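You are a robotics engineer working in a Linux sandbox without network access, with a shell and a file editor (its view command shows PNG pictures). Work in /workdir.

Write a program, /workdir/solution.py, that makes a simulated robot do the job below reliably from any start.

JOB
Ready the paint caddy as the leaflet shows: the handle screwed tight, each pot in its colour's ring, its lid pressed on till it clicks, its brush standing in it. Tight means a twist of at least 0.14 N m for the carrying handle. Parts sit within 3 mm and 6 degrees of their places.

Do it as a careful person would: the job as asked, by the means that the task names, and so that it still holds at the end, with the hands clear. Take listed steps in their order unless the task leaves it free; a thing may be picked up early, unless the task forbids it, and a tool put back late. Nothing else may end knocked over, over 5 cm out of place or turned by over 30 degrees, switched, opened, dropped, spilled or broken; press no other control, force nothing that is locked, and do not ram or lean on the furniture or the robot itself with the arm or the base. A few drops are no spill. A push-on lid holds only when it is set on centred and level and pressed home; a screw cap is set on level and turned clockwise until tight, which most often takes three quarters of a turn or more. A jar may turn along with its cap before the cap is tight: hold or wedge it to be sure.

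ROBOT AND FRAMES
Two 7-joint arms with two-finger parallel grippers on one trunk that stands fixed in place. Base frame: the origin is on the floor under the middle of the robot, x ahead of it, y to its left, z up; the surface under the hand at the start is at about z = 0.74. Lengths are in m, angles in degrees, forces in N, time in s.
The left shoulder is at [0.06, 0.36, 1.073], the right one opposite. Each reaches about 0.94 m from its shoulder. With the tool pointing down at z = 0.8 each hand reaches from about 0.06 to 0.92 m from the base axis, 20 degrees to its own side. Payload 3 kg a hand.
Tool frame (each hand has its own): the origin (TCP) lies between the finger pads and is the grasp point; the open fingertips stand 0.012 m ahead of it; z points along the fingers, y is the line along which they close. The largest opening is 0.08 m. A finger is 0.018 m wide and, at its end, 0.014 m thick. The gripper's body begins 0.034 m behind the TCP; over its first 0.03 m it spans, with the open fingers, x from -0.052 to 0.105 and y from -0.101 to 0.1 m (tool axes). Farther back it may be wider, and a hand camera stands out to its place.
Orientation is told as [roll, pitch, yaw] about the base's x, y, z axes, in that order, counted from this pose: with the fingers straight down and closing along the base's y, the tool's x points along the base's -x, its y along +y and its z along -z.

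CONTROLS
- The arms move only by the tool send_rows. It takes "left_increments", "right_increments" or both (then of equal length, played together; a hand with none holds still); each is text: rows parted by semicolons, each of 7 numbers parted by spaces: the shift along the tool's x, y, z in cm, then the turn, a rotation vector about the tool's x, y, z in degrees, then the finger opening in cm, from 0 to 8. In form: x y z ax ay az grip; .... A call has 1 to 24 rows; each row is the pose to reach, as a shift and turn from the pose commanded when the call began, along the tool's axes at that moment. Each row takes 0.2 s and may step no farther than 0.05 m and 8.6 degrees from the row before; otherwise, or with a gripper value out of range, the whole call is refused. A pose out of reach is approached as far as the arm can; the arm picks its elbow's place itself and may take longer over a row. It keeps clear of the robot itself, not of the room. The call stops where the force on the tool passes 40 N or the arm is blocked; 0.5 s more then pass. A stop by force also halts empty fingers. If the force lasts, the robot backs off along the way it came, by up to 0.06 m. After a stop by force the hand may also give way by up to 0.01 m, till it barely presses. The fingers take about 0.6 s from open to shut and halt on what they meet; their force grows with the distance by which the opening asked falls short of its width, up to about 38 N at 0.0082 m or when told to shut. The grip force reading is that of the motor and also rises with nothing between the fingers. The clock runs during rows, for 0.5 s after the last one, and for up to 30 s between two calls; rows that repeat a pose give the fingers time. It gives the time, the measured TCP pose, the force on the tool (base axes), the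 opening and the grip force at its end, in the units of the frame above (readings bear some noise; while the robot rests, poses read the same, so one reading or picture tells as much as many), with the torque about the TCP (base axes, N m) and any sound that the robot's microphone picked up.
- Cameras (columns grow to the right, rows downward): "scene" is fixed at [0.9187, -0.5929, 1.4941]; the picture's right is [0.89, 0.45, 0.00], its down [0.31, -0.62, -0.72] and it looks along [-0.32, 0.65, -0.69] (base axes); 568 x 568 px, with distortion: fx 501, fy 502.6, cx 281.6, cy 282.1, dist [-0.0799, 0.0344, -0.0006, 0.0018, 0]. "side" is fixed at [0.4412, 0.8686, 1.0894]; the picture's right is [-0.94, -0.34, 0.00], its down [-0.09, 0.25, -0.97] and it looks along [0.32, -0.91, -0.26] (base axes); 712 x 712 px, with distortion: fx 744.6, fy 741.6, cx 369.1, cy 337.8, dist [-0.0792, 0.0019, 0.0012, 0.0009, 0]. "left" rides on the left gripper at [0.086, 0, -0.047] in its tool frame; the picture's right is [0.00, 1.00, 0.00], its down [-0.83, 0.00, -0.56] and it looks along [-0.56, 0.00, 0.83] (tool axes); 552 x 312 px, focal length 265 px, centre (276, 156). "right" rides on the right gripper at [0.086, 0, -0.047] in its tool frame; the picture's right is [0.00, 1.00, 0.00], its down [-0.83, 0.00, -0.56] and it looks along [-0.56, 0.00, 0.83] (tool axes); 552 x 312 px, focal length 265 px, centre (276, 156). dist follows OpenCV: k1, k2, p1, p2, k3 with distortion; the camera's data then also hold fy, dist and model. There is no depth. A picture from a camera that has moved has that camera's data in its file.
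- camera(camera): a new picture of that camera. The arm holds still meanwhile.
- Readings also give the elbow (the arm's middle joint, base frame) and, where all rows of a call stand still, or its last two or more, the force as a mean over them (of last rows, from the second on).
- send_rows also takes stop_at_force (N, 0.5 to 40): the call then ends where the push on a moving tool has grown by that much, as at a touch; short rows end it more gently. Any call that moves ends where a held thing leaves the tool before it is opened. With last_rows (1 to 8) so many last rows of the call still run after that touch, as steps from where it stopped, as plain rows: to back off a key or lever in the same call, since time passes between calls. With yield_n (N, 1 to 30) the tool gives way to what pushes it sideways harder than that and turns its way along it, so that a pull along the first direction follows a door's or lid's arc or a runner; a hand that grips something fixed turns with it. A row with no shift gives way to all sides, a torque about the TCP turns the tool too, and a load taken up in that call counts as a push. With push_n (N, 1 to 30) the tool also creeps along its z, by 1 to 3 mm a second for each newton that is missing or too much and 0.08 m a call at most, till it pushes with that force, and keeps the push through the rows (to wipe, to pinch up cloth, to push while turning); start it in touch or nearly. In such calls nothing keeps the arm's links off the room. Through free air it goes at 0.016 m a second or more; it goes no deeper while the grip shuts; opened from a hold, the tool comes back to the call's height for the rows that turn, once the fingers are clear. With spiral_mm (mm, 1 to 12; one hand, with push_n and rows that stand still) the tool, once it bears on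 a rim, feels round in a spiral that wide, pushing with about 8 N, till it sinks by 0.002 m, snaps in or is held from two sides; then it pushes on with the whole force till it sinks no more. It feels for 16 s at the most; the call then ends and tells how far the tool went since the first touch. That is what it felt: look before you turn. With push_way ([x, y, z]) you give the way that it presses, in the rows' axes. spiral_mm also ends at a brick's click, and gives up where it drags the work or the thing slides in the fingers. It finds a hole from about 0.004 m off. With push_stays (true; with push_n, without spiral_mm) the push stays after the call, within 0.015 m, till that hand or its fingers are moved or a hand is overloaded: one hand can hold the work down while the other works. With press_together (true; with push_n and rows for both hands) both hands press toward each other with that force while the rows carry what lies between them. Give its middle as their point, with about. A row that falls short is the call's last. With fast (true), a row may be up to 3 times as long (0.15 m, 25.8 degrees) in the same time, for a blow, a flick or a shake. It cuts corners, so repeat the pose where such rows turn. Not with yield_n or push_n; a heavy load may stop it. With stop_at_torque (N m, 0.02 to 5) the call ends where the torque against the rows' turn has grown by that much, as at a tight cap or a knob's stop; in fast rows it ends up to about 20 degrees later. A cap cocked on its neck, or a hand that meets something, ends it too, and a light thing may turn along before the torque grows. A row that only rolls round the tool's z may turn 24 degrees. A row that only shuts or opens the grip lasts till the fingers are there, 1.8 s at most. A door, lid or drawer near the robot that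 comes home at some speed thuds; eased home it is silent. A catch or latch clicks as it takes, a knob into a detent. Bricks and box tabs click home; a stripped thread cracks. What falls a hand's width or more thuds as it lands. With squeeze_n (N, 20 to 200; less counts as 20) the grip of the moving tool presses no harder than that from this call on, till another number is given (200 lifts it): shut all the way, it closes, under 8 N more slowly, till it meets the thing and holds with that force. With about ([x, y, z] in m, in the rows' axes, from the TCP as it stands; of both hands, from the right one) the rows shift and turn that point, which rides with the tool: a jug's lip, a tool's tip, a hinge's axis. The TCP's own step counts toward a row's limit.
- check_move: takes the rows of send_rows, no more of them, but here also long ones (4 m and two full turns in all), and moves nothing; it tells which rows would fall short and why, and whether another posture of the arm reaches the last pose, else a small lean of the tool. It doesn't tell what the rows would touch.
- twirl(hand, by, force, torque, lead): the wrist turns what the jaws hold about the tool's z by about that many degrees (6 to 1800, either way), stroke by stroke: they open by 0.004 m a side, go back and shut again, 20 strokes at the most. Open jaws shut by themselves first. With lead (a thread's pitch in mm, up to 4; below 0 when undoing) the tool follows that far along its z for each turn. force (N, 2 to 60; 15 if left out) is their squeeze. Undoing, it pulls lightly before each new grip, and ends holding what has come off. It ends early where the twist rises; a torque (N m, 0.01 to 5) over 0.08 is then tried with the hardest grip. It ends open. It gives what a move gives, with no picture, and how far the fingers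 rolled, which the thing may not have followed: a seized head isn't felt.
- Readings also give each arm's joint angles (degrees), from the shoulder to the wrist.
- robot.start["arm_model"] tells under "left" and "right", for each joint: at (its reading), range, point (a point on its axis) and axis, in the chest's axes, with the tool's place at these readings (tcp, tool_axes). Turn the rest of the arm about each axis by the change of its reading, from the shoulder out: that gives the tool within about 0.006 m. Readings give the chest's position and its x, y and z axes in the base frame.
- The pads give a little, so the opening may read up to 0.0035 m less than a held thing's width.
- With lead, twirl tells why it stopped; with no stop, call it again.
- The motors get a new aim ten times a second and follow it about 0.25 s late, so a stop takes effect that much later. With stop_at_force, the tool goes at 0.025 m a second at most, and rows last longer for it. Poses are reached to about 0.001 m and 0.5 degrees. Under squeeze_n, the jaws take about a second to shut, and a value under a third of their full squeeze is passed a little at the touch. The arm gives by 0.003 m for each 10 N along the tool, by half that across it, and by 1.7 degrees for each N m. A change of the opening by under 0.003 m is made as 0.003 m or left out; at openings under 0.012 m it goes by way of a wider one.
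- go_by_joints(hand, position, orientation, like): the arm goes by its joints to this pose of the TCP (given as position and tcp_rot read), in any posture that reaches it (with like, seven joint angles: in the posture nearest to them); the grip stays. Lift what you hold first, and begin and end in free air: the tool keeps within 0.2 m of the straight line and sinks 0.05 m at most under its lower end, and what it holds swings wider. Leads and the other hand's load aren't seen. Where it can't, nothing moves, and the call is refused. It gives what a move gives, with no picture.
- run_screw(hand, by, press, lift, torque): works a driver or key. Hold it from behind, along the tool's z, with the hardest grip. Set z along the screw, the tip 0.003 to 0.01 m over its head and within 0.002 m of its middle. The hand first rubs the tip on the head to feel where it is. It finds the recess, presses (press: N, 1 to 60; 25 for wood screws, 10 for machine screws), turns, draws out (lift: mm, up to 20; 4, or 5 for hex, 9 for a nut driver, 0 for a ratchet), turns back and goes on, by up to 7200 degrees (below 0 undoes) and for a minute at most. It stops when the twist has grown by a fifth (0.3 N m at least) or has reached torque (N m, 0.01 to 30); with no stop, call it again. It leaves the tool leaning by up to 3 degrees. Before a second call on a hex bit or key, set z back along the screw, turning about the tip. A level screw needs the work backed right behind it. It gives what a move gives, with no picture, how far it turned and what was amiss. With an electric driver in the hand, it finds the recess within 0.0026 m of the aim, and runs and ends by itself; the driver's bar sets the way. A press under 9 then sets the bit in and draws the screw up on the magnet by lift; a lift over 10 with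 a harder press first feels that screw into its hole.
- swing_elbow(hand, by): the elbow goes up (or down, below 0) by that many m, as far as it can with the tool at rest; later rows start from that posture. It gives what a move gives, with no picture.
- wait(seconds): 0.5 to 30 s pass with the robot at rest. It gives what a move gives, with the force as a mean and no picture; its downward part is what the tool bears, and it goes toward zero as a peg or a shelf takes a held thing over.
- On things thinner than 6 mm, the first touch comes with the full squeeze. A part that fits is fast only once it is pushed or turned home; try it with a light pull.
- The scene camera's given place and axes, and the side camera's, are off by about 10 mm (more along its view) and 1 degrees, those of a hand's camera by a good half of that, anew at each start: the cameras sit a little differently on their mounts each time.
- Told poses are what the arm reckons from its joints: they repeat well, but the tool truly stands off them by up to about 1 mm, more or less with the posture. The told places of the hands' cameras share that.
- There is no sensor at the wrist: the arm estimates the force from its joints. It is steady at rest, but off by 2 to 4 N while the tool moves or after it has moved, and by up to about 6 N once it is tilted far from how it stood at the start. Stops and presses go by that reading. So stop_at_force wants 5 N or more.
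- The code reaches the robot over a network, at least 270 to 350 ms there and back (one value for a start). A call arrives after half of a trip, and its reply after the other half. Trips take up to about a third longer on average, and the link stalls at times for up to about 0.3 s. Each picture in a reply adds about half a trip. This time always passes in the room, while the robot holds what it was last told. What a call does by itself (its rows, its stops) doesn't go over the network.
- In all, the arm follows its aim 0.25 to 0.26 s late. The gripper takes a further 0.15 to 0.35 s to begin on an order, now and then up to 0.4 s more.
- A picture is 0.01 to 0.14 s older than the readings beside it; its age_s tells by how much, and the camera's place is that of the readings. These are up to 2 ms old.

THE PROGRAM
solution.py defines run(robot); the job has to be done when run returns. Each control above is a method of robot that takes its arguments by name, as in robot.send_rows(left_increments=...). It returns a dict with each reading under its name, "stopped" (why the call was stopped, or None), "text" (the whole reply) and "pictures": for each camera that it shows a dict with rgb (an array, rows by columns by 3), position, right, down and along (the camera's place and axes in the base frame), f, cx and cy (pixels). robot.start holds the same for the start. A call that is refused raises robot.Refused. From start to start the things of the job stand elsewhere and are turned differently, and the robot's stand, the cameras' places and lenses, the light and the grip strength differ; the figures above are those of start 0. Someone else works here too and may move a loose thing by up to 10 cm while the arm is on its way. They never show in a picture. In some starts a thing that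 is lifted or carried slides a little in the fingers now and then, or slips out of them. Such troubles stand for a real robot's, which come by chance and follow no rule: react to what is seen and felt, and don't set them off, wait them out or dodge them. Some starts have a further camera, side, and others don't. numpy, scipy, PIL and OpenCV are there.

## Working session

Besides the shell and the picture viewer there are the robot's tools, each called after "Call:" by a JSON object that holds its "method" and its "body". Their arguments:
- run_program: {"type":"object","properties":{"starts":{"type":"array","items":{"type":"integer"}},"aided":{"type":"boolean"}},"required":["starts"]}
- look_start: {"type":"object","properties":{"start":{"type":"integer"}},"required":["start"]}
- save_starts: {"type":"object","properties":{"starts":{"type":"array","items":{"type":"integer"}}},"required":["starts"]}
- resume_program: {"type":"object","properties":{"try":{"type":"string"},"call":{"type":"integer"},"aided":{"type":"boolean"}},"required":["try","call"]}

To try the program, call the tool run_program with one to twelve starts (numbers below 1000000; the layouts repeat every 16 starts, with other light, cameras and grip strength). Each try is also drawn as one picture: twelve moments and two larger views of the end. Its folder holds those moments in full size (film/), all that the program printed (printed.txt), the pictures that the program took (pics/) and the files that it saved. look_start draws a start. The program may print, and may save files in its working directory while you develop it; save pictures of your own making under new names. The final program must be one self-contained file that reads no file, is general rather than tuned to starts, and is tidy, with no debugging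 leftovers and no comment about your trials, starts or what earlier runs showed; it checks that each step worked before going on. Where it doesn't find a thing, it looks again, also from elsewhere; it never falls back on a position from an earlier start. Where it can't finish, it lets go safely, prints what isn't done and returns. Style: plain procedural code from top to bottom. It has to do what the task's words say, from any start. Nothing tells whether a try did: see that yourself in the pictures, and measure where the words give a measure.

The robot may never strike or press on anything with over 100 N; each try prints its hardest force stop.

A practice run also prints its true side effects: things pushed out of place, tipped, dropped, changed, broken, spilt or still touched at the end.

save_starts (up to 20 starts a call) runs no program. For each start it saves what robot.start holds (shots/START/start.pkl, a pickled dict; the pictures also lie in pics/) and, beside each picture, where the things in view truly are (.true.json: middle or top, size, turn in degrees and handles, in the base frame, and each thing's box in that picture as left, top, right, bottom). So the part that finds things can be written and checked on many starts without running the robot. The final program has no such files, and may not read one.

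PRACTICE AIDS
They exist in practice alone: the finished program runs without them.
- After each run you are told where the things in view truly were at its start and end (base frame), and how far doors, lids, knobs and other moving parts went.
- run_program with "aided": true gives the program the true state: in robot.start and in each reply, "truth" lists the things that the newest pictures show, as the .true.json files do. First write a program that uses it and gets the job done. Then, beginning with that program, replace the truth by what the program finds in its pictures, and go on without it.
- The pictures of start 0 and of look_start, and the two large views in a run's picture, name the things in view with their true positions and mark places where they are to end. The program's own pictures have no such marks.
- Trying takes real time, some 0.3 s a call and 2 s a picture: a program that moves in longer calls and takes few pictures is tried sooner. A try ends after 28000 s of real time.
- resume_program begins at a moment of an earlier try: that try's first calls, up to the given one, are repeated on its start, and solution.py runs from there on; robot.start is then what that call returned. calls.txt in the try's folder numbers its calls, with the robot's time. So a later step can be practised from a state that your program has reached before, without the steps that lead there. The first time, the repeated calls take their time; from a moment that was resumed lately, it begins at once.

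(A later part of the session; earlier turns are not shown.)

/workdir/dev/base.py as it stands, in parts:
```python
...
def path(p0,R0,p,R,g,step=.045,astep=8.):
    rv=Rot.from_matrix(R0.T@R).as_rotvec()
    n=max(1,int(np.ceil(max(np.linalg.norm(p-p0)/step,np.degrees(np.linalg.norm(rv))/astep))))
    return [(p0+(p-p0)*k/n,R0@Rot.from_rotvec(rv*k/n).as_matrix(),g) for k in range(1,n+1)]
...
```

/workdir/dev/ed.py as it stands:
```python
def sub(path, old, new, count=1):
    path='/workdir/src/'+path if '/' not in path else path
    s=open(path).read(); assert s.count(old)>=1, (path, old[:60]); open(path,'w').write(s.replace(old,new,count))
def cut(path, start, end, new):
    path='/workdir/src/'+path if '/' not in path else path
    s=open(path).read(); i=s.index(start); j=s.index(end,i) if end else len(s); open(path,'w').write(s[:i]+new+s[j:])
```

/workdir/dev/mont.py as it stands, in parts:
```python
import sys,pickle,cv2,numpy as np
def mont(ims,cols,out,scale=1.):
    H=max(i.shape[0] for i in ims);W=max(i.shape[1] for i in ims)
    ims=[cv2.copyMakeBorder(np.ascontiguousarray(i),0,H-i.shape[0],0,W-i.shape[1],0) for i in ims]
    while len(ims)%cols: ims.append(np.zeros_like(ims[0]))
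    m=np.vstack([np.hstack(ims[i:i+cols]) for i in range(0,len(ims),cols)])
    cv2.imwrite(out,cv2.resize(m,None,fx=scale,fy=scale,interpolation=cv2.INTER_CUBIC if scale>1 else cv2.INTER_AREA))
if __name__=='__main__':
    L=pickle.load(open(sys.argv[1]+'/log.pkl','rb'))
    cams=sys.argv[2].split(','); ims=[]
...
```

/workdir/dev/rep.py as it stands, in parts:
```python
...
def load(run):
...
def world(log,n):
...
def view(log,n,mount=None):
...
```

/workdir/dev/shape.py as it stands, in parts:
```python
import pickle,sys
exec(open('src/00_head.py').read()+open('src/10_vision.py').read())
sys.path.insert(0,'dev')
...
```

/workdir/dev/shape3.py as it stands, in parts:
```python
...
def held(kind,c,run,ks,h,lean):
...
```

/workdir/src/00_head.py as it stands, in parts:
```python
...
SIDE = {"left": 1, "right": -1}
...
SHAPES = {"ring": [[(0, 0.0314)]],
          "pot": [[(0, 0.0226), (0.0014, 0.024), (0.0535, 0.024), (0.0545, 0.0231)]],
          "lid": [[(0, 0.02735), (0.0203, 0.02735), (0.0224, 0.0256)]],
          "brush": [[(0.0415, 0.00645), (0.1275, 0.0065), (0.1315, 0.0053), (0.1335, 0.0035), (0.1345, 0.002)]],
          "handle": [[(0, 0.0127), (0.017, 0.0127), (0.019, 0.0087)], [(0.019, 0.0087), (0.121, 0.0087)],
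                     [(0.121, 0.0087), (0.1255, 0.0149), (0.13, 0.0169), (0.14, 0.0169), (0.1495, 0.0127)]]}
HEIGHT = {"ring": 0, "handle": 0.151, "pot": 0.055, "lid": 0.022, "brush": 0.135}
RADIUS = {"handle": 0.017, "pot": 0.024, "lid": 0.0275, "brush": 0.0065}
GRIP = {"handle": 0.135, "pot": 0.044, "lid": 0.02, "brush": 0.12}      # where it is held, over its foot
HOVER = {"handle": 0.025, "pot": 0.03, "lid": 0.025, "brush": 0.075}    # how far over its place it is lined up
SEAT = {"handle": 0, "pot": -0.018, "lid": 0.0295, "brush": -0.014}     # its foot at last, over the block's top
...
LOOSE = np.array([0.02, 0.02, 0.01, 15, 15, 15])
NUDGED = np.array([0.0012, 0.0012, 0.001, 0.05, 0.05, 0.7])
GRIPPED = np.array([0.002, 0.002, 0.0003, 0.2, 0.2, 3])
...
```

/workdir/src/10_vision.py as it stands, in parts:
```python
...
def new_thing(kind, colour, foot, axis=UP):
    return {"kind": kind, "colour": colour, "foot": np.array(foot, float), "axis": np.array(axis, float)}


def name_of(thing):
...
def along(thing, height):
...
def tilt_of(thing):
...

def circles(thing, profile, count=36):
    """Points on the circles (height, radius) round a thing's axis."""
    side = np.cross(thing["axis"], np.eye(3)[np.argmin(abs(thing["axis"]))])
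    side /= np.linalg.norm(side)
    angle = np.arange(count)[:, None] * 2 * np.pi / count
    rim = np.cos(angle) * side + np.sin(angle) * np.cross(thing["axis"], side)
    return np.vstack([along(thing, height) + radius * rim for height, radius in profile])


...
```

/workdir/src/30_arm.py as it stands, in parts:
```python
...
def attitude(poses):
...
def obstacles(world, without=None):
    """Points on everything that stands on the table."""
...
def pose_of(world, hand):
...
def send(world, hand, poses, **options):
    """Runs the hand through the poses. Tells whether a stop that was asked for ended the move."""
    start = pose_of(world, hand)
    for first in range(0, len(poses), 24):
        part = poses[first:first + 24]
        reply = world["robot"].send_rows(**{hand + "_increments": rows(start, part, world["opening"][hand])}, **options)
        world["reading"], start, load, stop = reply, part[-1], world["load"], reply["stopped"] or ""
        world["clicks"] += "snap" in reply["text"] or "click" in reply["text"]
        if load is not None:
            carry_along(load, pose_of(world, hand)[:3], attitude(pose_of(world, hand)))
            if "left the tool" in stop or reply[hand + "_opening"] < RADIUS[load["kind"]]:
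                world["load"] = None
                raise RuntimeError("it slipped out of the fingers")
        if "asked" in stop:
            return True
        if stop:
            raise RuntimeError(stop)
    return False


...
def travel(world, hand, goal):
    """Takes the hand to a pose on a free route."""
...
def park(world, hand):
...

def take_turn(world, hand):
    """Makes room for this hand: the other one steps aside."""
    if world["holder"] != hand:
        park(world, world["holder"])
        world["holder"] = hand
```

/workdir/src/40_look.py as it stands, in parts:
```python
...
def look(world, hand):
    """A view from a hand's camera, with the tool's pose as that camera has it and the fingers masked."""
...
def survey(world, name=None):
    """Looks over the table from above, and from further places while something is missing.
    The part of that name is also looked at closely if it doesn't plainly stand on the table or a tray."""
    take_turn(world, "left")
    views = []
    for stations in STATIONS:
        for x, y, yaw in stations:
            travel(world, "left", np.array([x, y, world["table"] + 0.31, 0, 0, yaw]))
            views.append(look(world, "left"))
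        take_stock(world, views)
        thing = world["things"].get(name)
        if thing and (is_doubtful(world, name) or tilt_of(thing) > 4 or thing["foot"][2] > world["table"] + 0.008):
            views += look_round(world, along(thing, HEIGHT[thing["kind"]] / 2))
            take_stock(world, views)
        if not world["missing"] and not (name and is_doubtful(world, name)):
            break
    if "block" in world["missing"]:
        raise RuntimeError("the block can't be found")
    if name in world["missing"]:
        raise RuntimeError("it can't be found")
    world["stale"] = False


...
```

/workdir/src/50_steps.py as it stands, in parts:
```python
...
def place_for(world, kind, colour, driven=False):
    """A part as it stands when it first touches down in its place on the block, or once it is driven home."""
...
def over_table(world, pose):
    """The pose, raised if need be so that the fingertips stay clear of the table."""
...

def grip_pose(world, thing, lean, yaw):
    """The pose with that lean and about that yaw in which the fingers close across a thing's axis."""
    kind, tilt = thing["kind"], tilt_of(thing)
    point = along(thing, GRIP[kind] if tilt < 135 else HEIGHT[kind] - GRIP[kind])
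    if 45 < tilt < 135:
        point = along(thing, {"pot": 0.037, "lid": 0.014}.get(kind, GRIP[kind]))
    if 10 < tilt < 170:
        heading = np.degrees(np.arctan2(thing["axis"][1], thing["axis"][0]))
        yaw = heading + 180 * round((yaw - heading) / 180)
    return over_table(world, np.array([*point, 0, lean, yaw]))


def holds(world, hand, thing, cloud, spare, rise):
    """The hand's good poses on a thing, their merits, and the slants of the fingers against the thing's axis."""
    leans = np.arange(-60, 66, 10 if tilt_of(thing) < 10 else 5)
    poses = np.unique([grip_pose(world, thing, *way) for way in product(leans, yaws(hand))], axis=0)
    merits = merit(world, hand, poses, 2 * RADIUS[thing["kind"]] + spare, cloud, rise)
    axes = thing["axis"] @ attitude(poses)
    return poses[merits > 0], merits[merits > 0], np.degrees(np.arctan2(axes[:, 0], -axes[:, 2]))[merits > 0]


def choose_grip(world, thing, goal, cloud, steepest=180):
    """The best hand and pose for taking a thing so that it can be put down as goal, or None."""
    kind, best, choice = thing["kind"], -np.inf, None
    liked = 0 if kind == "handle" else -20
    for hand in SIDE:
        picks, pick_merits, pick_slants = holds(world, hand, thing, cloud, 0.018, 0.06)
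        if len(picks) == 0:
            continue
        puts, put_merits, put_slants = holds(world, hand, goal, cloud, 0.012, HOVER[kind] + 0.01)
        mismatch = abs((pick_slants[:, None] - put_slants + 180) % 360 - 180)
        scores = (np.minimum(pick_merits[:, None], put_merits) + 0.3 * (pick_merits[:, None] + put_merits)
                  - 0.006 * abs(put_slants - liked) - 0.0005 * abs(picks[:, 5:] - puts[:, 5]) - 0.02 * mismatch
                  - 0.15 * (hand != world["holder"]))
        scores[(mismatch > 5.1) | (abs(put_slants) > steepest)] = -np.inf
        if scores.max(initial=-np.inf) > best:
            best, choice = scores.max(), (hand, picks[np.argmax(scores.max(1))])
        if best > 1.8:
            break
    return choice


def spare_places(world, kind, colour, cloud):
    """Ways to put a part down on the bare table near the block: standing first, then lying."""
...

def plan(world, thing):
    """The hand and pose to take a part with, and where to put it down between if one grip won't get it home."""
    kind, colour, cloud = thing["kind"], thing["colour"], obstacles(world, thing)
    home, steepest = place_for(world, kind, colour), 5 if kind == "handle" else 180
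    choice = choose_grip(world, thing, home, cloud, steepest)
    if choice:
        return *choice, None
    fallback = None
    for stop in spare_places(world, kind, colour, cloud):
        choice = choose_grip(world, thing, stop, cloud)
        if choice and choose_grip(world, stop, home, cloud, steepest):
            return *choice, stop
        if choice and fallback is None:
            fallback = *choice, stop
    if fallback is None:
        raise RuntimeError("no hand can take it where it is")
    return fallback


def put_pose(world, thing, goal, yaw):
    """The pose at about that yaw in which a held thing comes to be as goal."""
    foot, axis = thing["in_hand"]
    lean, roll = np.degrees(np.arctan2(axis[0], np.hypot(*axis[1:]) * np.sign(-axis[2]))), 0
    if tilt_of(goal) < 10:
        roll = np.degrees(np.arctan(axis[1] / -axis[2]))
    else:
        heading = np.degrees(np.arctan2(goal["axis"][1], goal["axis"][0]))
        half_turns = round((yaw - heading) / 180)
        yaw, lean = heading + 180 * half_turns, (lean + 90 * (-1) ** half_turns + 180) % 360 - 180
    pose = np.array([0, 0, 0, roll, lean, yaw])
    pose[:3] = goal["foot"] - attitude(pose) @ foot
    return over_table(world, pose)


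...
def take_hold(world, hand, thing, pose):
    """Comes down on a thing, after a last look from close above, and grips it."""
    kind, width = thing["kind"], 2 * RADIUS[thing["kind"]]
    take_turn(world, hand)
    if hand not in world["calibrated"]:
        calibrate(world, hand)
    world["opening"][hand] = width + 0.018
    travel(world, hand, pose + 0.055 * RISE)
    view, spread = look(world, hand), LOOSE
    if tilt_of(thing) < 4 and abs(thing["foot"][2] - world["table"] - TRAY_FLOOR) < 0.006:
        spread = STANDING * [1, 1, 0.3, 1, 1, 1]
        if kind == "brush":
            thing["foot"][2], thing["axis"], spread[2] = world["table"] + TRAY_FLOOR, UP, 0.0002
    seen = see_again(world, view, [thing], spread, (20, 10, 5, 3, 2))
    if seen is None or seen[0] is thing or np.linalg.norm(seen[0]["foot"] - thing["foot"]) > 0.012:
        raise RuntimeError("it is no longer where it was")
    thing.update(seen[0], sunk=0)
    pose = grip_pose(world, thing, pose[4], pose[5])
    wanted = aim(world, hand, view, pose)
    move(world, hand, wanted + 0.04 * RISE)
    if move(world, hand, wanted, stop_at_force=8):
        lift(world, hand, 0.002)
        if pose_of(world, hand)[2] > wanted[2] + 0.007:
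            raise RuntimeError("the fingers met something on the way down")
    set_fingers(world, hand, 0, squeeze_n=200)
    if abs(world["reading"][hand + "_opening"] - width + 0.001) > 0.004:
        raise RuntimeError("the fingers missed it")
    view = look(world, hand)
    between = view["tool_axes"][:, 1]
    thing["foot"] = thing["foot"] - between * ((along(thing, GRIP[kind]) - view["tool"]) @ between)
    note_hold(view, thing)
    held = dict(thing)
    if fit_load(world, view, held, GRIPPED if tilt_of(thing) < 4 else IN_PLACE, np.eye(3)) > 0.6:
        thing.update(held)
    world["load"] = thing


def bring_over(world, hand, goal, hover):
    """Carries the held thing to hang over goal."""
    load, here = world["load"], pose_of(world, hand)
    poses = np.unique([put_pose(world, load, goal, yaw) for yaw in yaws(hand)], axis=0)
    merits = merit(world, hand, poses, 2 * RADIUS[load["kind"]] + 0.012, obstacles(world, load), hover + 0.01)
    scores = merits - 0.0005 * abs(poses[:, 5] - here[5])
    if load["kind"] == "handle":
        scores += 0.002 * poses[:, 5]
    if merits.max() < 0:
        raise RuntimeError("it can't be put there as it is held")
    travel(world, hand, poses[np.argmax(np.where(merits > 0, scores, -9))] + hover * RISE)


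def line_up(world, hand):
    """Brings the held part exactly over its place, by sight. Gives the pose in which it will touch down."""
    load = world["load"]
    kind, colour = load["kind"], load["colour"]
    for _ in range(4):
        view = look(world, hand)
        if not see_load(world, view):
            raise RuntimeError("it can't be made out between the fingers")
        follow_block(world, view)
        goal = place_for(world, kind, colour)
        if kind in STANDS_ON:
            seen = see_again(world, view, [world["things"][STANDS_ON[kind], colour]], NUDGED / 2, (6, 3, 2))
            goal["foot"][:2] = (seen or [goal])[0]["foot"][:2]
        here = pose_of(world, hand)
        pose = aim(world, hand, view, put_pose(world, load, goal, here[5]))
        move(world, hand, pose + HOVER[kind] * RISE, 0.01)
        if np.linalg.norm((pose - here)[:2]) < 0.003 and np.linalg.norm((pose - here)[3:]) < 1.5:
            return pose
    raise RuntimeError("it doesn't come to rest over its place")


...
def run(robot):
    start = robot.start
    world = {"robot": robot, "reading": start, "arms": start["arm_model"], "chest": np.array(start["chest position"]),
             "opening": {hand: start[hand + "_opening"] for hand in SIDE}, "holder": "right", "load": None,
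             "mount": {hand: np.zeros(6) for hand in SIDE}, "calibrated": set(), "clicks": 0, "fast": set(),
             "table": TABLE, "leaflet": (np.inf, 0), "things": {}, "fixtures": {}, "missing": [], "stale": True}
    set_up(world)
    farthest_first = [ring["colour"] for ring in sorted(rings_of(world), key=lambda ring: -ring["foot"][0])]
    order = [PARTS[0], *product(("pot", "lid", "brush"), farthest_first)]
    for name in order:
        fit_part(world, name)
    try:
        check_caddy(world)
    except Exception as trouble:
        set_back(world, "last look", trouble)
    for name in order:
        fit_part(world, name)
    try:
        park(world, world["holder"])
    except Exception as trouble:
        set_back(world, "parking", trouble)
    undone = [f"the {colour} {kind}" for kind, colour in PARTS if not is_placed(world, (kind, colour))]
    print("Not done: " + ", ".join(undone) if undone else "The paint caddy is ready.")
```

```bash
cd /workdir; cat dev/rep.py; cat dev/t6.py; cat dev/ed.py; ls runs/017_start7; ls shots | head -80
```

```text
import sys,pickle,time; sys.path.insert(0,'/workdir/dev')
import clean as C
from clean import *
NAMES = {'pot': '%s paint pot', 'lid': '%s funnel lid', 'brush': 'stubby %s brush', 'handle': 'carrying handle%.0s'}
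def load(run):
    st,log=pickle.load(open(f'/workdir/runs/{run}/log.pkl','rb')); return st,{l[0]:l for l in log}
def cams(log): return [n for n,l in log.items() if l[1]=='camera']
def picture(log,n):
    l=log[n]; h=l[2]['camera']; p=dict(l[3]['pictures'][h]); p['rgb']=cv2.imdecode(p['rgb'],-1); return h,p
def world(log,n):
    w=pickle.loads(log[n][4]); w.setdefault('leaflet',(np.inf,0)); w.setdefault('fast',set()); return w
def view(log,n,mount=None):
    h,p=picture(log,n); w=world(log,n)
    if mount is not None: w['mount'][h]=mount
    class R:
        def camera(s,camera): return {'pictures':{h:p}}
    w['robot']=R(); return look(w,h)
def truth(log,ns):
    t={}
    for n in ns: t.update({x['name']:x for x in log[n][3].get('truth',[])})
    return t
def show(w,tr):
    for (k,c),t in w['things'].items():
        if k!='ring':
            x=tr.get(NAMES[k]%c); print('  ',c,k,'placed' if t.get('placed') else '',(t['foot']*1000).round(1),'tilt %.1f'%tilt_of(t),x and ((along(t,HEIGHT[k]/2)-x['centre'])*1000).round(1))
def draw(log,n,v,things,others=None,scale=2):
    im=cv2.resize(picture(log,n)[1]['rgb'],None,fx=scale,fy=scale,interpolation=cv2.INTER_CUBIC)[...,::-1].copy()
    for t in things:
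        pts,px,nr=outline(v,t,usable(v,t,others or things))
        if not len(px): continue
        off=edge_offsets(v,t['colour'],px,nr,3)
        for p,o in zip(px,off): cv2.circle(im,tuple(np.int32((p+0.5)*scale)),1,(0,255,0) if abs(o)<1.2 else (0,0,0) if np.isnan(o) else (255,0,255),-1)
    return im
from rep import *
from mont import mont
st,log=load(sys.argv[1]); cs=[n for n in cams(log) if n>=int(sys.argv[2]) and n<=int(sys.argv[3])]
ims=[]
for n in cs:
    h,p=picture(log,n); im=p['rgb'][...,::-1].copy(); cv2.putText(im,str(n),(3,14),0,.5,(255,0,255),1); ims.append(im)
print(cs)
mont(ims,int(sys.argv[4]),'dev/v.png',float(sys.argv[5]))
def sub(path, old, new, count=1):
    path='/workdir/src/'+path if '/' not in path else path
    s=open(path).read(); assert s.count(old)>=1, (path, old[:60]); open(path,'w').write(s.replace(old,new,count))
def cut(path, start, end, new):
    path='/workdir/src/'+path if '/' not in path else path
    s=open(path).read(); i=s.index(start); j=s.index(end,i) if end else len(s); open(path,'w').write(s[:i]+new+s[j:])
calls.txt
film
film.png
full.txt
log.pkl
pics
printed.txt
solution.py
0
1
10
11
12
13
14
15
16
17
18
19
2
20
21
22
23
24
25
26
27
28
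29
3
30
31
32
33
34
35
36
37
38
39
4
40
41
42
43
44
45
46
47
48
49
5
50
51
52
53
54
55
6
7
8
9
```

```bash
cd /workdir; cat > dev/t17.py <<'E'
from rep import *
for run in sys.argv[1:]:
    st,log=load(run); print(run); last={}
    for n,l in log.items():
        if l[1]=='send_rows':
            h='left' if 'left_increments' in l[2] else 'right'; r=l[3]; a=np.array(r[h+'_joint angles'])
            if h not in last or abs(a[2]-last[h][2])>12:
                last[h]=a; print('  ',n,h[0],a.round(),'elbow z %.2f'%r[h+'_elbow'][2],np.round(r[h+'_position'],2),np.round(r[h+'_tcp_rot']))
print(st['arm_model']['left']['range'])
E
python3 dev/t17.py 017_start7 016_start3 016_start4 | cut -c1-150
```

```text
017_start7
   2 r [-43.  -9.   1. 134.   0.  55. -22.] elbow z 1.40 [ 0.42 -0.68  1.04] [ -0.   0. -20.]
   4 l [ -3.  -3.  -4. 125.  -0.  58.  -6.] elbow z 1.39 [0.58 0.42 1.05] [0. 0. 0.]
   7 l [ 10.   2.  10. 119.  -0.  59.  20.] elbow z 1.39 [0.58 0.17 1.05] [0. 0. 0.]
   13 l [-15. -10. -26. 133.  -5.  56. -18.] elbow z 1.40 [0.42 0.68 1.04] [-0.  0. 20.]
   15 r [ 21.  47.  34.  74. -30.  57.  18.] elbow z 1.24 [0.62 0.18 0.96] [  0. -10.  40.]
   18 r [ 41.  64.  14.  50. -34.  59.  72.] elbow z 1.14 [0.65 0.22 0.88] [  0. -20. -10.]
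   21 r [ 28.  62.  30.  55. -31.  60.  15.] elbow z 1.16 [0.65 0.2  0.9 ] [  0. -10.  40.]
   24 r [ 19.  73.  45.  47. -28.  61. -55.] elbow z 1.11 [0.68 0.19 0.88] [ -0. -20. 100.]
   30 l [ 11.   8.   3. 130.  -2.  32.   5.] elbow z 1.37 [0.61 0.23 0.95] [  0. -10. -10.]
   39 l [ -7.  29.  19. 112.   0.  37. -72.] elbow z 1.31 [0.68 0.23 0.88] [ -0. -10. -80.]
   51 l [ -29.   45.   35.   72.  -25.   70. -154.] elbow z 1.25 [0.8  0.43 0.98] [   0.   -0. -160.]
   60 l [ -4.  28.  12. 100.  -7.  53.   9.] elbow z 1.31 [0.71 0.28 0.94] [ 0.  0. -2.]
   72 l [ 17.  24.  26.  91. -11.  67.  46.] elbow z 1.33 [ 0.58 -0.06  1.05] [ 0. -0.  0.]
   75 l [  0.  34.   5.  96. -16.  45.  65.] elbow z 1.29 [0.76 0.32 0.9 ] [  0. -10.  50.]
   78 l [-28.  40.  30.  94. -13.  47. -56.] elbow z 1.27 [0.76 0.38 0.9 ] [ -0. -10. -60.]
   97 l [-10.  36.  17.  96. -25.  47.  71.] elbow z 1.28 [0.76 0.32 0.9 ] [  0. -10.  50.]
   100 l [-38.  44.  42.  93. -25.  49. -50.] elbow z 1.26 [0.76 0.38 0.9 ] [  0. -10. -60.]
   106 l [-21.  62.  29.  77. -68.  45. -89.] elbow z 1.16 [0.82 0.39 0.77] [  -0.   25. -129.]
   113 l [-26.   3.  47. 119.  -3.  59.  22.] elbow z 1.39 [0.58 0.17 1.05] [0. 0. 0.]
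   119 l [-17.  38.  26.  95. -32.  49.  74.] elbow z 1.28 [0.76 0.32 0.9 ] [ -0. -10.  50.]
   122 l [-43.  49.  50.  93. -34.  51. -45.] elbow z 1.24 [0.76 0.38 0.9 ] [  0. -10. -60.]
   132 l [-47.   6.  69. 119.  -7.  59.  25.] elbow z 1.38 [0.58 0.17 1.05] [ 0. -0.  0.]
   135 l [ -5.  34.  56.  90. -29.  72.  56.] elbow z 1.31 [ 0.58 -0.06  1.05] [ 0. -0. -0.]
   138 l [-22.  40.  33.  94. -38.  51.  77.] elbow z 1.27 [0.76 0.32 0.9 ] [  0. -10.  50.]
   141 l [-47.  52.  55.  92. -40.  54. -42.] elbow z 1.23 [0.76 0.38 0.9 ] [  0. -10. -60.]
   147 l [-29.  67.  42.  77. -80.  52. -86.] elbow z 1.14 [0.82 0.39 0.77] [   0.   25. -129.]
   151 l [-71.  -6.  63. 125.   7.  58. -12.] elbow z 1.39 [0.58 0.42 1.05] [-0.  0.  0.]
   154 l [-83. -12. 100. 119.  14.  60.  10.] elbow z 1.38 [0.58 0.17 1.05] [0. 0. 0.]
   157 l [-95. -36. 121.  90.  32.  73.  21.] elbow z 1.31 [ 0.58 -0.06  1.05] [0. 0. 0.]
   166 l [-145.  -63.  136.   85.   31.   32. -139.] elbow z 1.16 [0.82 0.39 0.82] [   0.   25. -129.]
   173 l [-100.  -42.   81.  122.   44.   72.  -38.] elbow z 1.32 [0.58 0.42 1.05] [-0. -0.  0.]
   179 l [-87. -56.  97.  87.  56.  86.  10.] elbow z 1.24 [ 0.58 -0.06  1.05] [0. 0. 0.]
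   185 l [-138.  -56.  119.   90.   64.   67.  -95.] elbow z 1.22 [0.76 0.38 0.9 ] [ -0. -10. -60.]
   195 l [-103.  -57.   78.  121.   56.   82.  -46.] elbow z 1.26 [0.58 0.42 1.05] [-0. -0. -0.]
   204 l [-120.  -80.   96.   91.   76.   74.   21.] elbow z 1.12 [0.76 0.32 0.9 ] [  0. -10.  50.]
   210 l [-132.  -83.  110.   82.   69.   48. -154.] elbow z 1.08 [0.82 0.39 0.82] [   0.   25. -129.]
   217 l [-108.  -71.   74.  120.   66.   94.  -51.] elbow z 1.20 [0.58 0.42 1.05] [-0. -0. -0.]
   226 l [-146.  -70.  107.   96.   79.   91. -158.] elbow z 1.16 [0.66 0.52 0.84] [  -0.  -20. -100.]
   256 l [-107.  -67.   75.  119.   63.   91.  -49.] elbow z 1.22 [0.58 0.42 1.05] [0. 0. 0.]
   265 l [-140.  -82.  103.   90.  100.   67.  -64.] elbow z 1.10 [0.78 0.51 0.84] [  0. -20. -10.]
   293 l [-103.  -57.   78.  121.   55.   82.  -45.] elbow z 1.26 [0.58 0.42 1.05] [ 0. -0.  0.]
   302 l [-109.  -79.  103.  125.   94.   54.  -15.] elbow z 1.11 [0.63 0.45 0.84] [ -0. -20.  40.]
   318 l [-106.  -73.  119.   82.   84.   50.  -47.] elbow z 1.13 [ 0.72 -0.04  0.82] [  0. -20. -40.]
   332 l [-103.  -55.   78.  121.   54.   81.  -44.] elbow z 1.27 [0.58 0.42 1.05] [-0. -0.  0.]
   341 l [-103.  -75.   92.   97.   72.   77.   21.] elbow z 1.15 [0.71 0.18 0.96] [  0. -10.  40.]
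   347 l [-138.  -68.  121.   62.   55.   96. -180.] elbow z 1.15 [0.74 0.2  0.88] [   0.  -20. -170.]
   385 l [-108.  -55.  109.  120.   88.   56.  -87.] elbow z 1.23 [0.66 0.28 0.87] [ -0. -20. -40.]
   422 l [-102.  -53.   79.  121.   53.   79.  -44.] elbow z 1.28 [0.58 0.42 1.05] [ 0. -0. -0.]
   428 l [-86. -63.  91.  87.  63.  91.   7.] elbow z 1.21 [ 0.58 -0.06  1.05] [-0.  0.  0.]
   434 l [-116.  -58.  103.   95.   68.   76.  -96.] elbow z 1.23 [0.73 0.24 0.97] [  0. -10. -70.]
   451 l [-103.  -56.   78.  121.   55.   82.  -45.] elbow z 1.26 [0.58 0.42 1.05] [-0.  0. -0.]
   463 l [-104.  -55.   93.  113.   68.   77. -103.] elbow z 1.25 [0.65 0.27 0.98] [ -0. -10. -70.]
   469 l [-112.  -56.  108.  111.   81.   72. -118.] elbow z 1.23 [0.66 0.24 0.89] [ -0. -20. -80.]
   485 l [-114.  -66.  121.   61.   72.   86. -117.] elbow z 1.16 [ 0.64 -0.14  0.92] [   0.  -20. -130.]
   493 l [-111.  -50.  108.  100.   62.   87. -150.] elbow z 1.26 [0.64 0.17 0.95] [  -0.  -20. -130.]
   513 l [-92. -72.  90. 112.  71.  73.  10.] elbow z 1.17 [0.65 0.19 0.96] [  0. -10.  32.]
   520 l [-134.  -78.  116.   82.   60.   44. -151.] elbow z 1.10 [0.82 0.39 0.82] [   0.   25. -129.]
   526 l [-106.  -65.   76.  120.   62.   90.  -49.] elbow z 1.22 [0.58 0.42 1.05] [ 0.  0. -0.]
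   535 l [-119.  -83.   94.   91.   79.   77.   21.] elbow z 1.11 [0.76 0.32 0.9 ] [  0. -10.  50.]
   541 l [-131.  -86.  107.   81.   73.   51. -155.] elbow z 1.07 [0.82 0.39 0.82] [   0.   25. -129.]
016_start3
   2 r [-13. -10. -28. 134.  -6.  56. -18.] elbow z 1.40 [ 0.42 -0.68  1.04] [  0.   0. -20.]
   4 l [ -1.  -3.  -5. 125.  -0.  58.  -6.] elbow z 1.39 [0.58 0.42 1.05] [ 0. -0.  0.]
   7 l [ 11.   2.   9. 119.  -0.  59.  20.] elbow z 1.39 [0.58 0.17 1.05] [0. 0. 0.]
   13 l [-14. -10. -27. 134.  -6.  56. -18.] elbow z 1.40 [0.42 0.68 1.04] [-0.  0. 20.]
   15 r [ 31.  39.  14.  84. -12.  49.   8.] elbow z 1.27 [0.62 0.14 0.95] [ -0. -10.  40.]
   18 r [44. 65. -1. 46. -9. 65. 68.] elbow z 1.13 [0.67 0.18 0.87] [  0. -10. -20.]
   21 r [ 34.  51.  12.  70. -12.  50.   7.] elbow z 1.21 [0.65 0.16 0.9 ] [ -0. -10.  40.]
   27 r [-30. -10. -12. 134.  -2.  55. -20.] elbow z 1.40 [ 0.42 -0.68  1.04] [ -0.  -0. -20.]
   30 l [ 14.   8.   2. 131.   0.  32.  -4.] elbow z 1.38 [0.6  0.2  0.95] [  0. -10. -20.]
   39 l [ -3.  29.  18. 112.   2.  38. -79.] elbow z 1.31 [0.66 0.19 0.87] [ -0. -10. -90.]
   42 l [-11.  -3.   4. 125.   0.  58.  -7.] elbow z 1.39 [0.58 0.42 1.05] [-0.  0.  0.]
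   45 l [  3.   2.  18. 119.  -1.  58.  21.] elbow z 1.39 [0.58 0.17 1.05] [ 0. -0.  0.]
   59 l [ 15.  23.   1. 108.  -1.  49.  87.] elbow z 1.33 [0.67 0.18 0.94] [ 0.  0. 70.]
   64 l [-11.  29.  29. 108. -19.  47. -77.] elbow z 1.31 [0.67 0.18 0.91] [   0.    0. -106.]
   69 l [ 15.  26.   1. 109.  -1.  46.  87.] elbow z 1.32 [0.67 0.18 0.91] [-0. -0. 70.]
   72 l [ -23.   34.   44.  107.  -30.   51. -147.] elbow z 1.30 [0.67 0.18 0.91] [  0.   0. 178.]
   77 l [ 15.  26.   1. 108.  -1.  46.  88.] elbow z 1.32 [0.67 0.18 0.91] [ 0. -0. 70.]
   80 l [ -23.   35.   44.  107.  -30.   51. -147.] elbow z 1.30 [0.67 0.18 0.91] [  0.  -0. 178.]
   85 l [ 15.  26.   2. 108.  -1.  46.  88.] elbow z 1.32 [0.67 0.18 0.91] [ 0. -0. 70.]
   88 l [ -24.   35.   45.  107.  -31.   51. -146.] elbow z 1.30 [0.67 0.18 0.91] [  0.   0. 178.]
   93 l [ 14.  26.   2. 108.  -1.  46.  87.] elbow z 1.32 [0.67 0.18 0.91] [-0.  0. 70.]
   96 l [ -24.   35.   45.  107.  -32.   51. -146.] elbow z 1.30 [0.67 0.18 0.9 ] [  0.   0. 178.]
   101 l [ 16.  26.   0. 108.  -0.  46.  87.] elbow z 1.32 [0.67 0.18 0.9 ] [ 0. -0. 70.]
   104 l [ -24.   36.   45.  107.  -32.   51. -145.] elbow z 1.30 [0.67 0.18 0.9 ] [  0.   0. 178.]
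   109 l [ 14.  26.   2. 108.  -1.  46.  87.] elbow z 1.32 [0.67 0.18 0.9 ] [ 0.  0. 70.]
   126 l [ -35.   42.   21.   78.    5.   69. -110.] elbow z 1.25 [0.75 0.55 0.95] [ -0. -20. -90.]
   151 l [  -1.   57.   34.   74.  -31.   79. -174.] elbow z 1.19 [0.69 0.12 0.83] [ -0. -20. 150.]
   159 l [-34.   4.  21. 130.  26.  43. -92.] elbow z 1.38 [0.6  0.44 0.98] [ -0. -20. -60.]
   176 l [ 24.  54.   6.  80. -10.  26.   6.] elbow z 1.19 [ 0.75 -0.03  0.82] [  0. -20. -30.]
   184 l [-18.  41.  29. 103.   2.  38. -87.] elbow z 1.27 [0.71 0.22 0.85] [  1. -20. -90.]
   197 l [ 20.  43.  13. 103. -18.  16.   4.] elbow z 1.25 [ 0.65 -0.03  0.82] [  0. -20. -40.]
   205 l [  -2.   68.   49.   60.  -40.   90. -159.] elbow z 1.14 [0.69 0.08 0.85] [ -0. -21. 160.]
   219 l [  1.  28.  32. 108. -14.  30. -11.] elbow z 1.32 [ 0.65 -0.    0.97] [ -0. -20. -49.]
   220 l [ 32.  35.   5. 113. -40.  18.  62.] elbow z 1.28 [ 0.57 -0.05  0.82] [ -0. -20. -10.]
   238 l [ -8.  20.  20. 135. -27.   7.  16.] elbow z 1.34 [0.61 0.2  0.87] [ -0. -20. -20.]
   241 l [  7.  56.  44.  75. -25.  49. -43.] elbow z 1.20 [ 0.67 -0.14  0.92] [ -0. -20. -90.]
   258 l [ 26.  57.  18.  60. -27.  47.  29.] elbow z 1.18 [ 0.74 -0.13  0.92] [ -0. -20. -20.]
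   266 l [ 25.  26.  -0. 103. -26.  49.  92.] elbow z 1.32 [0.68 0.12 0.95] [ -0. -20.  50.]
   275 l [ 16.  38.  30.  99. -21.  29.  -6.] elbow z 1.28 [ 0.59 -0.14  0.92] [  0. -20. -60.]
   283 l [-39.  14.  53. 132.   9.  25. -55.] elbow z 1.37 [0.61 0.2  0.95] [  0. -21. -60.]
   292 l [ -2.  18.  25. 114. -23.  46.  76.] elbow z 1.35 [0.64 0.16 0.96] [ -0. -10.  40.]
   295 l [-36.  24.  50. 115. -14.  45. -49.] elbow z 1.34 [0.66 0.22 0.96] [ -0. -10. -70.]
   298 l [-73. -11.  30. 134.   7.  56. -27.] elbow z 1.40 [0.42 0.68 1.04] [-0.  0. 20.]
016_start4
   2 r [-20. -10. -21. 134.  -4.  55. -18.] elbow z 1.40 [ 0.42 -0.68  1.04] [  0.   0. -20.]
   4 l [ -0.  -3.  -6. 125.  -0.  58.  -6.] elbow z 1.39 [0.58 0.42 1.05] [0. 0. 0.]
   7 l [ 12.   2.   8. 119.  -0.  58.  20.] elbow z 1.39 [0.58 0.17 1.05] [-0. -0. -0.]
   13 l [-13. -10. -28. 134.  -6.  56. -17.] elbow z 1.40 [0.42 0.68 1.04] [ 0.  0. 20.]
   15 r [ 27.  33.  19.  93. -14.  46.  11.] elbow z 1.30 [0.59 0.13 0.96] [  0. -10.  40.]
   18 r [39. 61.  6. 51. -5. 68. 73.] elbow z 1.15 [0.65 0.17 0.88] [  0.   0. -30.]
   24 r [ 22.  59.  30.  62. -19.  60. -63.] elbow z 1.17 [0.64 0.17 0.88] [ -0. -10. 110.]
   27 r [-40.  -9.  -2. 134.  -0.  55. -21.] elbow z 1.40 [ 0.42 -0.68  1.04] [  0.   0. -20.]
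   30 l [ 15.   5.   3. 134.   0.  31.  -3.] elbow z 1.38 [0.58 0.2  0.96] [  0. -10. -20.]
   39 l [ -3.  27.  19. 116.   2.  36. -78.] elbow z 1.32 [0.65 0.18 0.88] [  0. -10. -90.]
   42 l [-12.  -3.   5. 125.   0.  58.  -7.] elbow z 1.39 [0.58 0.42 1.05] [0. 0. 0.]
   45 l [  2.   2.  19. 119.  -1.  59.  21.] elbow z 1.39 [0.58 0.17 1.05] [0. 0. 0.]
   59 l [ 12.  20.   6. 113.  -3.  47.  80.] elbow z 1.34 [0.64 0.17 0.93] [ 0. -0. 60.]
   64 l [-18.  29.  37. 112. -23.  47. -84.] elbow z 1.32 [0.65 0.18 0.91] [   0.   -0. -116.]
   69 l [ 11.  23.   7. 112.  -4.  45.  90.] elbow z 1.33 [0.65 0.18 0.91] [ 0.  0. 70.]
   72 l [-12.  27.  31. 112. -19.  46. -46.] elbow z 1.32 [0.65 0.18 0.91] [  0.  -0. -76.]
   77 l [ 12.  23.   6. 113.  -3.  44.  89.] elbow z 1.33 [0.65 0.18 0.91] [-1.  0. 70.]
   80 l [ -27.   33.   48.  111.  -33.   51. -143.] elbow z 1.31 [0.65 0.18 0.91] [ -1.   0. 178.]
   85 l [ 12.  23.   6. 113.  -3.  44.  89.] elbow z 1.33 [0.65 0.18 0.91] [-0.  0. 70.]
   88 l [ -27.   34.   49.  111.  -34.   50. -143.] elbow z 1.30 [0.65 0.18 0.91] [ -0.   0. 178.]
   93 l [ 12.  24.   6. 112.  -3.  44.  90.] elbow z 1.33 [0.65 0.18 0.91] [ 0. -0. 70.]
   96 l [ -28.   34.   49.  111.  -34.   50. -143.] elbow z 1.30 [0.65 0.18 0.9 ] [  0.   0. 178.]
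   101 l [ 12.  24.   6. 112.  -4.  45.  90.] elbow z 1.33 [0.65 0.18 0.91] [ 0. -0. 71.]
   104 l [ -28.   35.   49.  110.  -34.   51. -143.] elbow z 1.30 [0.65 0.18 0.9 ] [  0.  -0. 178.]
   109 l [ 12.  24.   6. 112.  -3.  44.  90.] elbow z 1.33 [0.65 0.18 0.9 ] [ 0.  0. 70.]
   112 l [ -5.  26.  23. 112. -14.  45.  -3.] elbow z 1.32 [0.65 0.18 0.9 ] [  0.   0. -30.]
   117 l [ 11.  23.   6. 113.  -3.  43.  89.] elbow z 1.33 [0.65 0.18 0.91] [-0.  0. 70.]
   126 l [ -31.   24.   19.  105.   12.   60. -121.] elbow z 1.33 [0.66 0.47 0.95] [  -0.  -20. -100.]
   143 l [ 18.  17. -15. 123. -21.  27.  62.] elbow z 1.35 [0.67 0.34 0.93] [ -0. -20.  40.]
   160 l [ -12.   46.   -2.   77.   25.   61. -106.] elbow z 1.23 [0.79 0.47 0.89] [  0. -20. -80.]
   185 l [-12.  40.  25. 101.   6.  43. -98.] elbow z 1.27 [0.7  0.21 0.85] [  -0.  -20. -100.]
   200 l [ 41.  44.  -2.  97. -22.  22.  48.] elbow z 1.24 [ 0.63 -0.09  0.82] [  0. -20. -10.]
   208 l [ 45.  33. -21. 114. -17.  28.  82.] elbow z 1.30 [0.65 0.12 0.84] [ -0. -21.  40.]
   223 l [ 36. -34. -72. 132. -36.  65.   5.] elbow z 1.35 [0.42 0.68 1.04] [-0.  0. 20.]
   225 r [ 13.  60.  14.  67. -40.  51.  84.] elbow z 1.16 [ 0.8  -0.09  0.82] [  0. -20. -40.]
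   248 r [-13. -11. -28. 134.  -6.  56. -17.] elbow z 1.40 [ 0.42 -0.68  1.04] [  0.   0. -20.]
   251 l [ 53.  66. -29.  54.   8.  17.  25.] elbow z 1.14 [ 0.79 -0.19  0.97] [  0. -50. -20.]
   260 l [-55.  64.  72. 104. -11.  47. -83.] elbow z 1.19 [0.7  0.21 0.95] [ -1. -50. -91.]
   285 l [ 56.  53. -15.  64.  -8.  56.  72.] elbow z 1.20 [ 0.64 -0.19  0.92] [ -0. -20.  20.]
   304 l [ 24.  58.  24.  64.  -3.  36. -36.] elbow z 1.18 [ 0.71 -0.19  0.92] [  0. -30. -70.]
   312 l [-44.  13.  57. 134.  34.  27. -88.] elbow z 1.37 [0.6  0.21 0.95] [  0. -30. -70.]
   321 l [ -2.  15.  25. 118. -22.  46.  77.] elbow z 1.36 [0.62 0.15 0.96] [  0. -10.  40.]
   324 l [-32.  18.  46. 120.  -7.  42. -53.] elbow z 1.36 [0.64 0.21 0.96] [  0. -10. -70.]
   327 l [-70. -10.  27. 134.   6.  55. -26.] elbow z 1.40 [0.42 0.68 1.04] [-0. -0. 20.]
[[-164.0, 164.0], [-99.0, 99.0], [-164.0, 164.0], [6.0, 174.0], [-164.0, 164.0], [-33.0, 179.0], [-209.0, 119.0]]
```

```bash
cd /workdir; cp -r src src_v4; cat > dev/e1.py <<'E'
import sys; sys.path.insert(0,'dev')
from ed import *
sub('00_head.py','''HOVER = {''','''GRIPS_LYING = {"handle": (0.135, 0.1, 0.07, 0.04), "pot": (0.037,), "lid": (0.014,), "brush": (0.12, 0.095, 0.06)}
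HOVER = {''')
sub('00_head.py','''NUDGED =''','''SHOVED = np.array([0.02, 0.02, 0.002, 2, 2, 15])
NUDGED =''')
sub('10_vision.py','''    return {"kind": kind, "colour": colour, "foot": np.array(foot, float), "axis": np.array(axis, float)}
''','''    return {"kind": kind, "colour": colour, "foot": np.array(foot, float), "axis": np.array(axis, float),
            "grip": GRIP.get(kind)}
''')
sub('10_vision.py','''def circles(''','''def width_of(thing):
    """How wide a part is where it is held."""
    return 2 * np.interp(thing["grip"], *np.vstack(SHAPES[thing["kind"]]).T)


def circles(''')
sub('30_arm.py','''reply[hand + "_opening"] < RADIUS[load["kind"]]''','''reply[hand + "_opening"] < width_of(load) / 2''')
cut('30_arm.py','def take_turn',None,'''def straighten(world, hand, most):
    """Brings the elbow back on top, high over the table, if the upper arm has rolled aside by more than most."""
    if abs(world["reading"][hand + "_joint angles"][2]) > most:
        place = [0.55, SIDE[hand] * 0.4, world["table"] + 0.34]
        travel(world, hand, np.array([*place, 0, 0, 0]))
        world["reading"] = world["robot"].go_by_joints(hand=hand, position=place, orientation=[0, 0, 0],
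                                                       like=[0, -5, 0, 125, 0, 60, 0])


def take_turn(world, hand):
    """Makes room for this hand: the other one steps aside."""
    if world["holder"] != hand:
        park(world, world["holder"])
        world["holder"] = hand
    straighten(world, hand, 65)
''')
sub('40_look.py','''    take_turn(world, "left")
    views = []
''','''    take_turn(world, "left")
    straighten(world, "left", 35)
    views = []
''')
cut('50_steps.py','def grip_pose','def holds','''def grip_heights(thing):
    """Where along its axis a part may be held, the best place first."""
    kind, tilt = thing["kind"], tilt_of(thing)
    return [GRIP[kind]] if tilt < 45 else GRIPS_LYING[kind] if tilt < 135 else [HEIGHT[kind] - GRIP[kind]]


def grip_pose(world, thing, lean, yaw):
    """The pose with that lean and about that yaw in which the fingers close across a thing's axis."""
    if 10 < tilt_of(thing) < 170:
        heading = np.degrees(np.arctan2(thing["axis"][1], thing["axis"][0]))
        yaw = heading + 180 * round((yaw - heading) / 180)
    return over_table(world, np.array([*along(thing, thing["grip"]), 0, lean, yaw]))


''')
sub('50_steps.py','''2 * RADIUS[thing["kind"]] + spare''','''width_of(thing) + spare''')
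sub('50_steps.py','''def choose_grip(world, thing, goal, cloud, steepest=180):''','''def choose_grip(world, thing, goal, cloud, steepest=180):''')
sub('50_steps.py','''    kind, best, choice = thing["kind"], -np.inf, None
''','''    kind, goal, best, choice = thing["kind"], dict(goal, grip=thing["grip"]), -np.inf, None
''')
cut('50_steps.py','def plan(','def put_pose','''def plan(world, thing):
    """The hand and pose to take a part with, and where to put it down between if one grip won't get it home."""
    (kind, colour), cloud = name_of(thing), np.vstack([obstacles(world, thing), *world["bumps"]])
    home, steepest = place_for(world, kind, colour), 5 if kind == "handle" else 180
    for grip in grip_heights(thing):
        thing["grip"], fallback = grip, None
        choice = choose_grip(world, thing, home, cloud, steepest)
        if choice:
            return *choice, None
        for stop in spare_places(world, kind, colour, cloud):
            choice = choose_grip(world, thing, stop, cloud)
            if choice and choose_grip(world, dict(stop, grip=grip_heights(stop)[0]), home, cloud, steepest):
                return *choice, stop
            if choice and fallback is None:
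                fallback = *choice, stop
        if fallback:
            return fallback
    world["bumps"] = []
    raise RuntimeError("no hand can take it where it is")


''')
sub('50_steps.py','''    kind, width = thing["kind"], 2 * RADIUS[thing["kind"]]
''','''    kind, grip, width = thing["kind"], thing["grip"], width_of(thing)
''')
sub('50_steps.py','view, spread = look(world, hand), LOOSE','view, spread = look(world, hand), SHOVED')
sub('50_steps.py','np.linalg.norm(seen[0]["foot"] - thing["foot"]) > 0.012','np.linalg.norm(along(seen[0], grip) - along(thing, grip)) > 0.012')
sub('50_steps.py','''        if pose_of(world, hand)[2] > wanted[2] + 0.007:
''','''        here = pose_of(world, hand)
        if here[2] > wanted[2] + 0.007:
            world["bumps"] += [here[:3] + attitude(here) @ [0, side * (width / 2 + 0.016), 0.012] for side in (1, -1)]
''')
sub('50_steps.py','along(thing, GRIP[kind]) - view["tool"]','along(thing, grip) - view["tool"]')
sub('50_steps.py','''    world["load"] = thing

''','''    world["load"], world["bumps"] = thing, []

''')
sub('50_steps.py','2 * RADIUS[load["kind"]] + 0.012','width_of(load) + 0.012',2)
sub('50_steps.py','"fixtures": {}, "missing": [], "stale": True}','"fixtures": {}, "bumps": [], "missing": [],\n             "stale": True}')
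E
python3 dev/e1.py; grep -n "RADIUS\[" src/*.py | cut -c1-170; dev/build.sh
```

```text
src/20_find.py:37:    kind, radius = thing["kind"], RADIUS[thing["kind"]]
src/20_find.py:61:        rests += [(RADIUS[kind] + raised, [np.cos(a), np.sin(a), 0]) for raised in (0.002, 0.03) for a in angles]
src/30_arm.py:59:            radii = np.where((kind == "handle") & (heights > 0.03) & (heights < 0.12), 0.009, RADIUS[kind])
src/30_arm.py:87:            radial = np.linalg.norm(local - foot - height[:, None] * axis, axis=1) - RADIUS[load["kind"]]
src/50_steps.py:77:    return standing + [new_thing(kind, colour, spot + RADIUS[kind] * UP - HEIGHT[kind] / 2 * axis, axis)
1281 dev/clean.py
```

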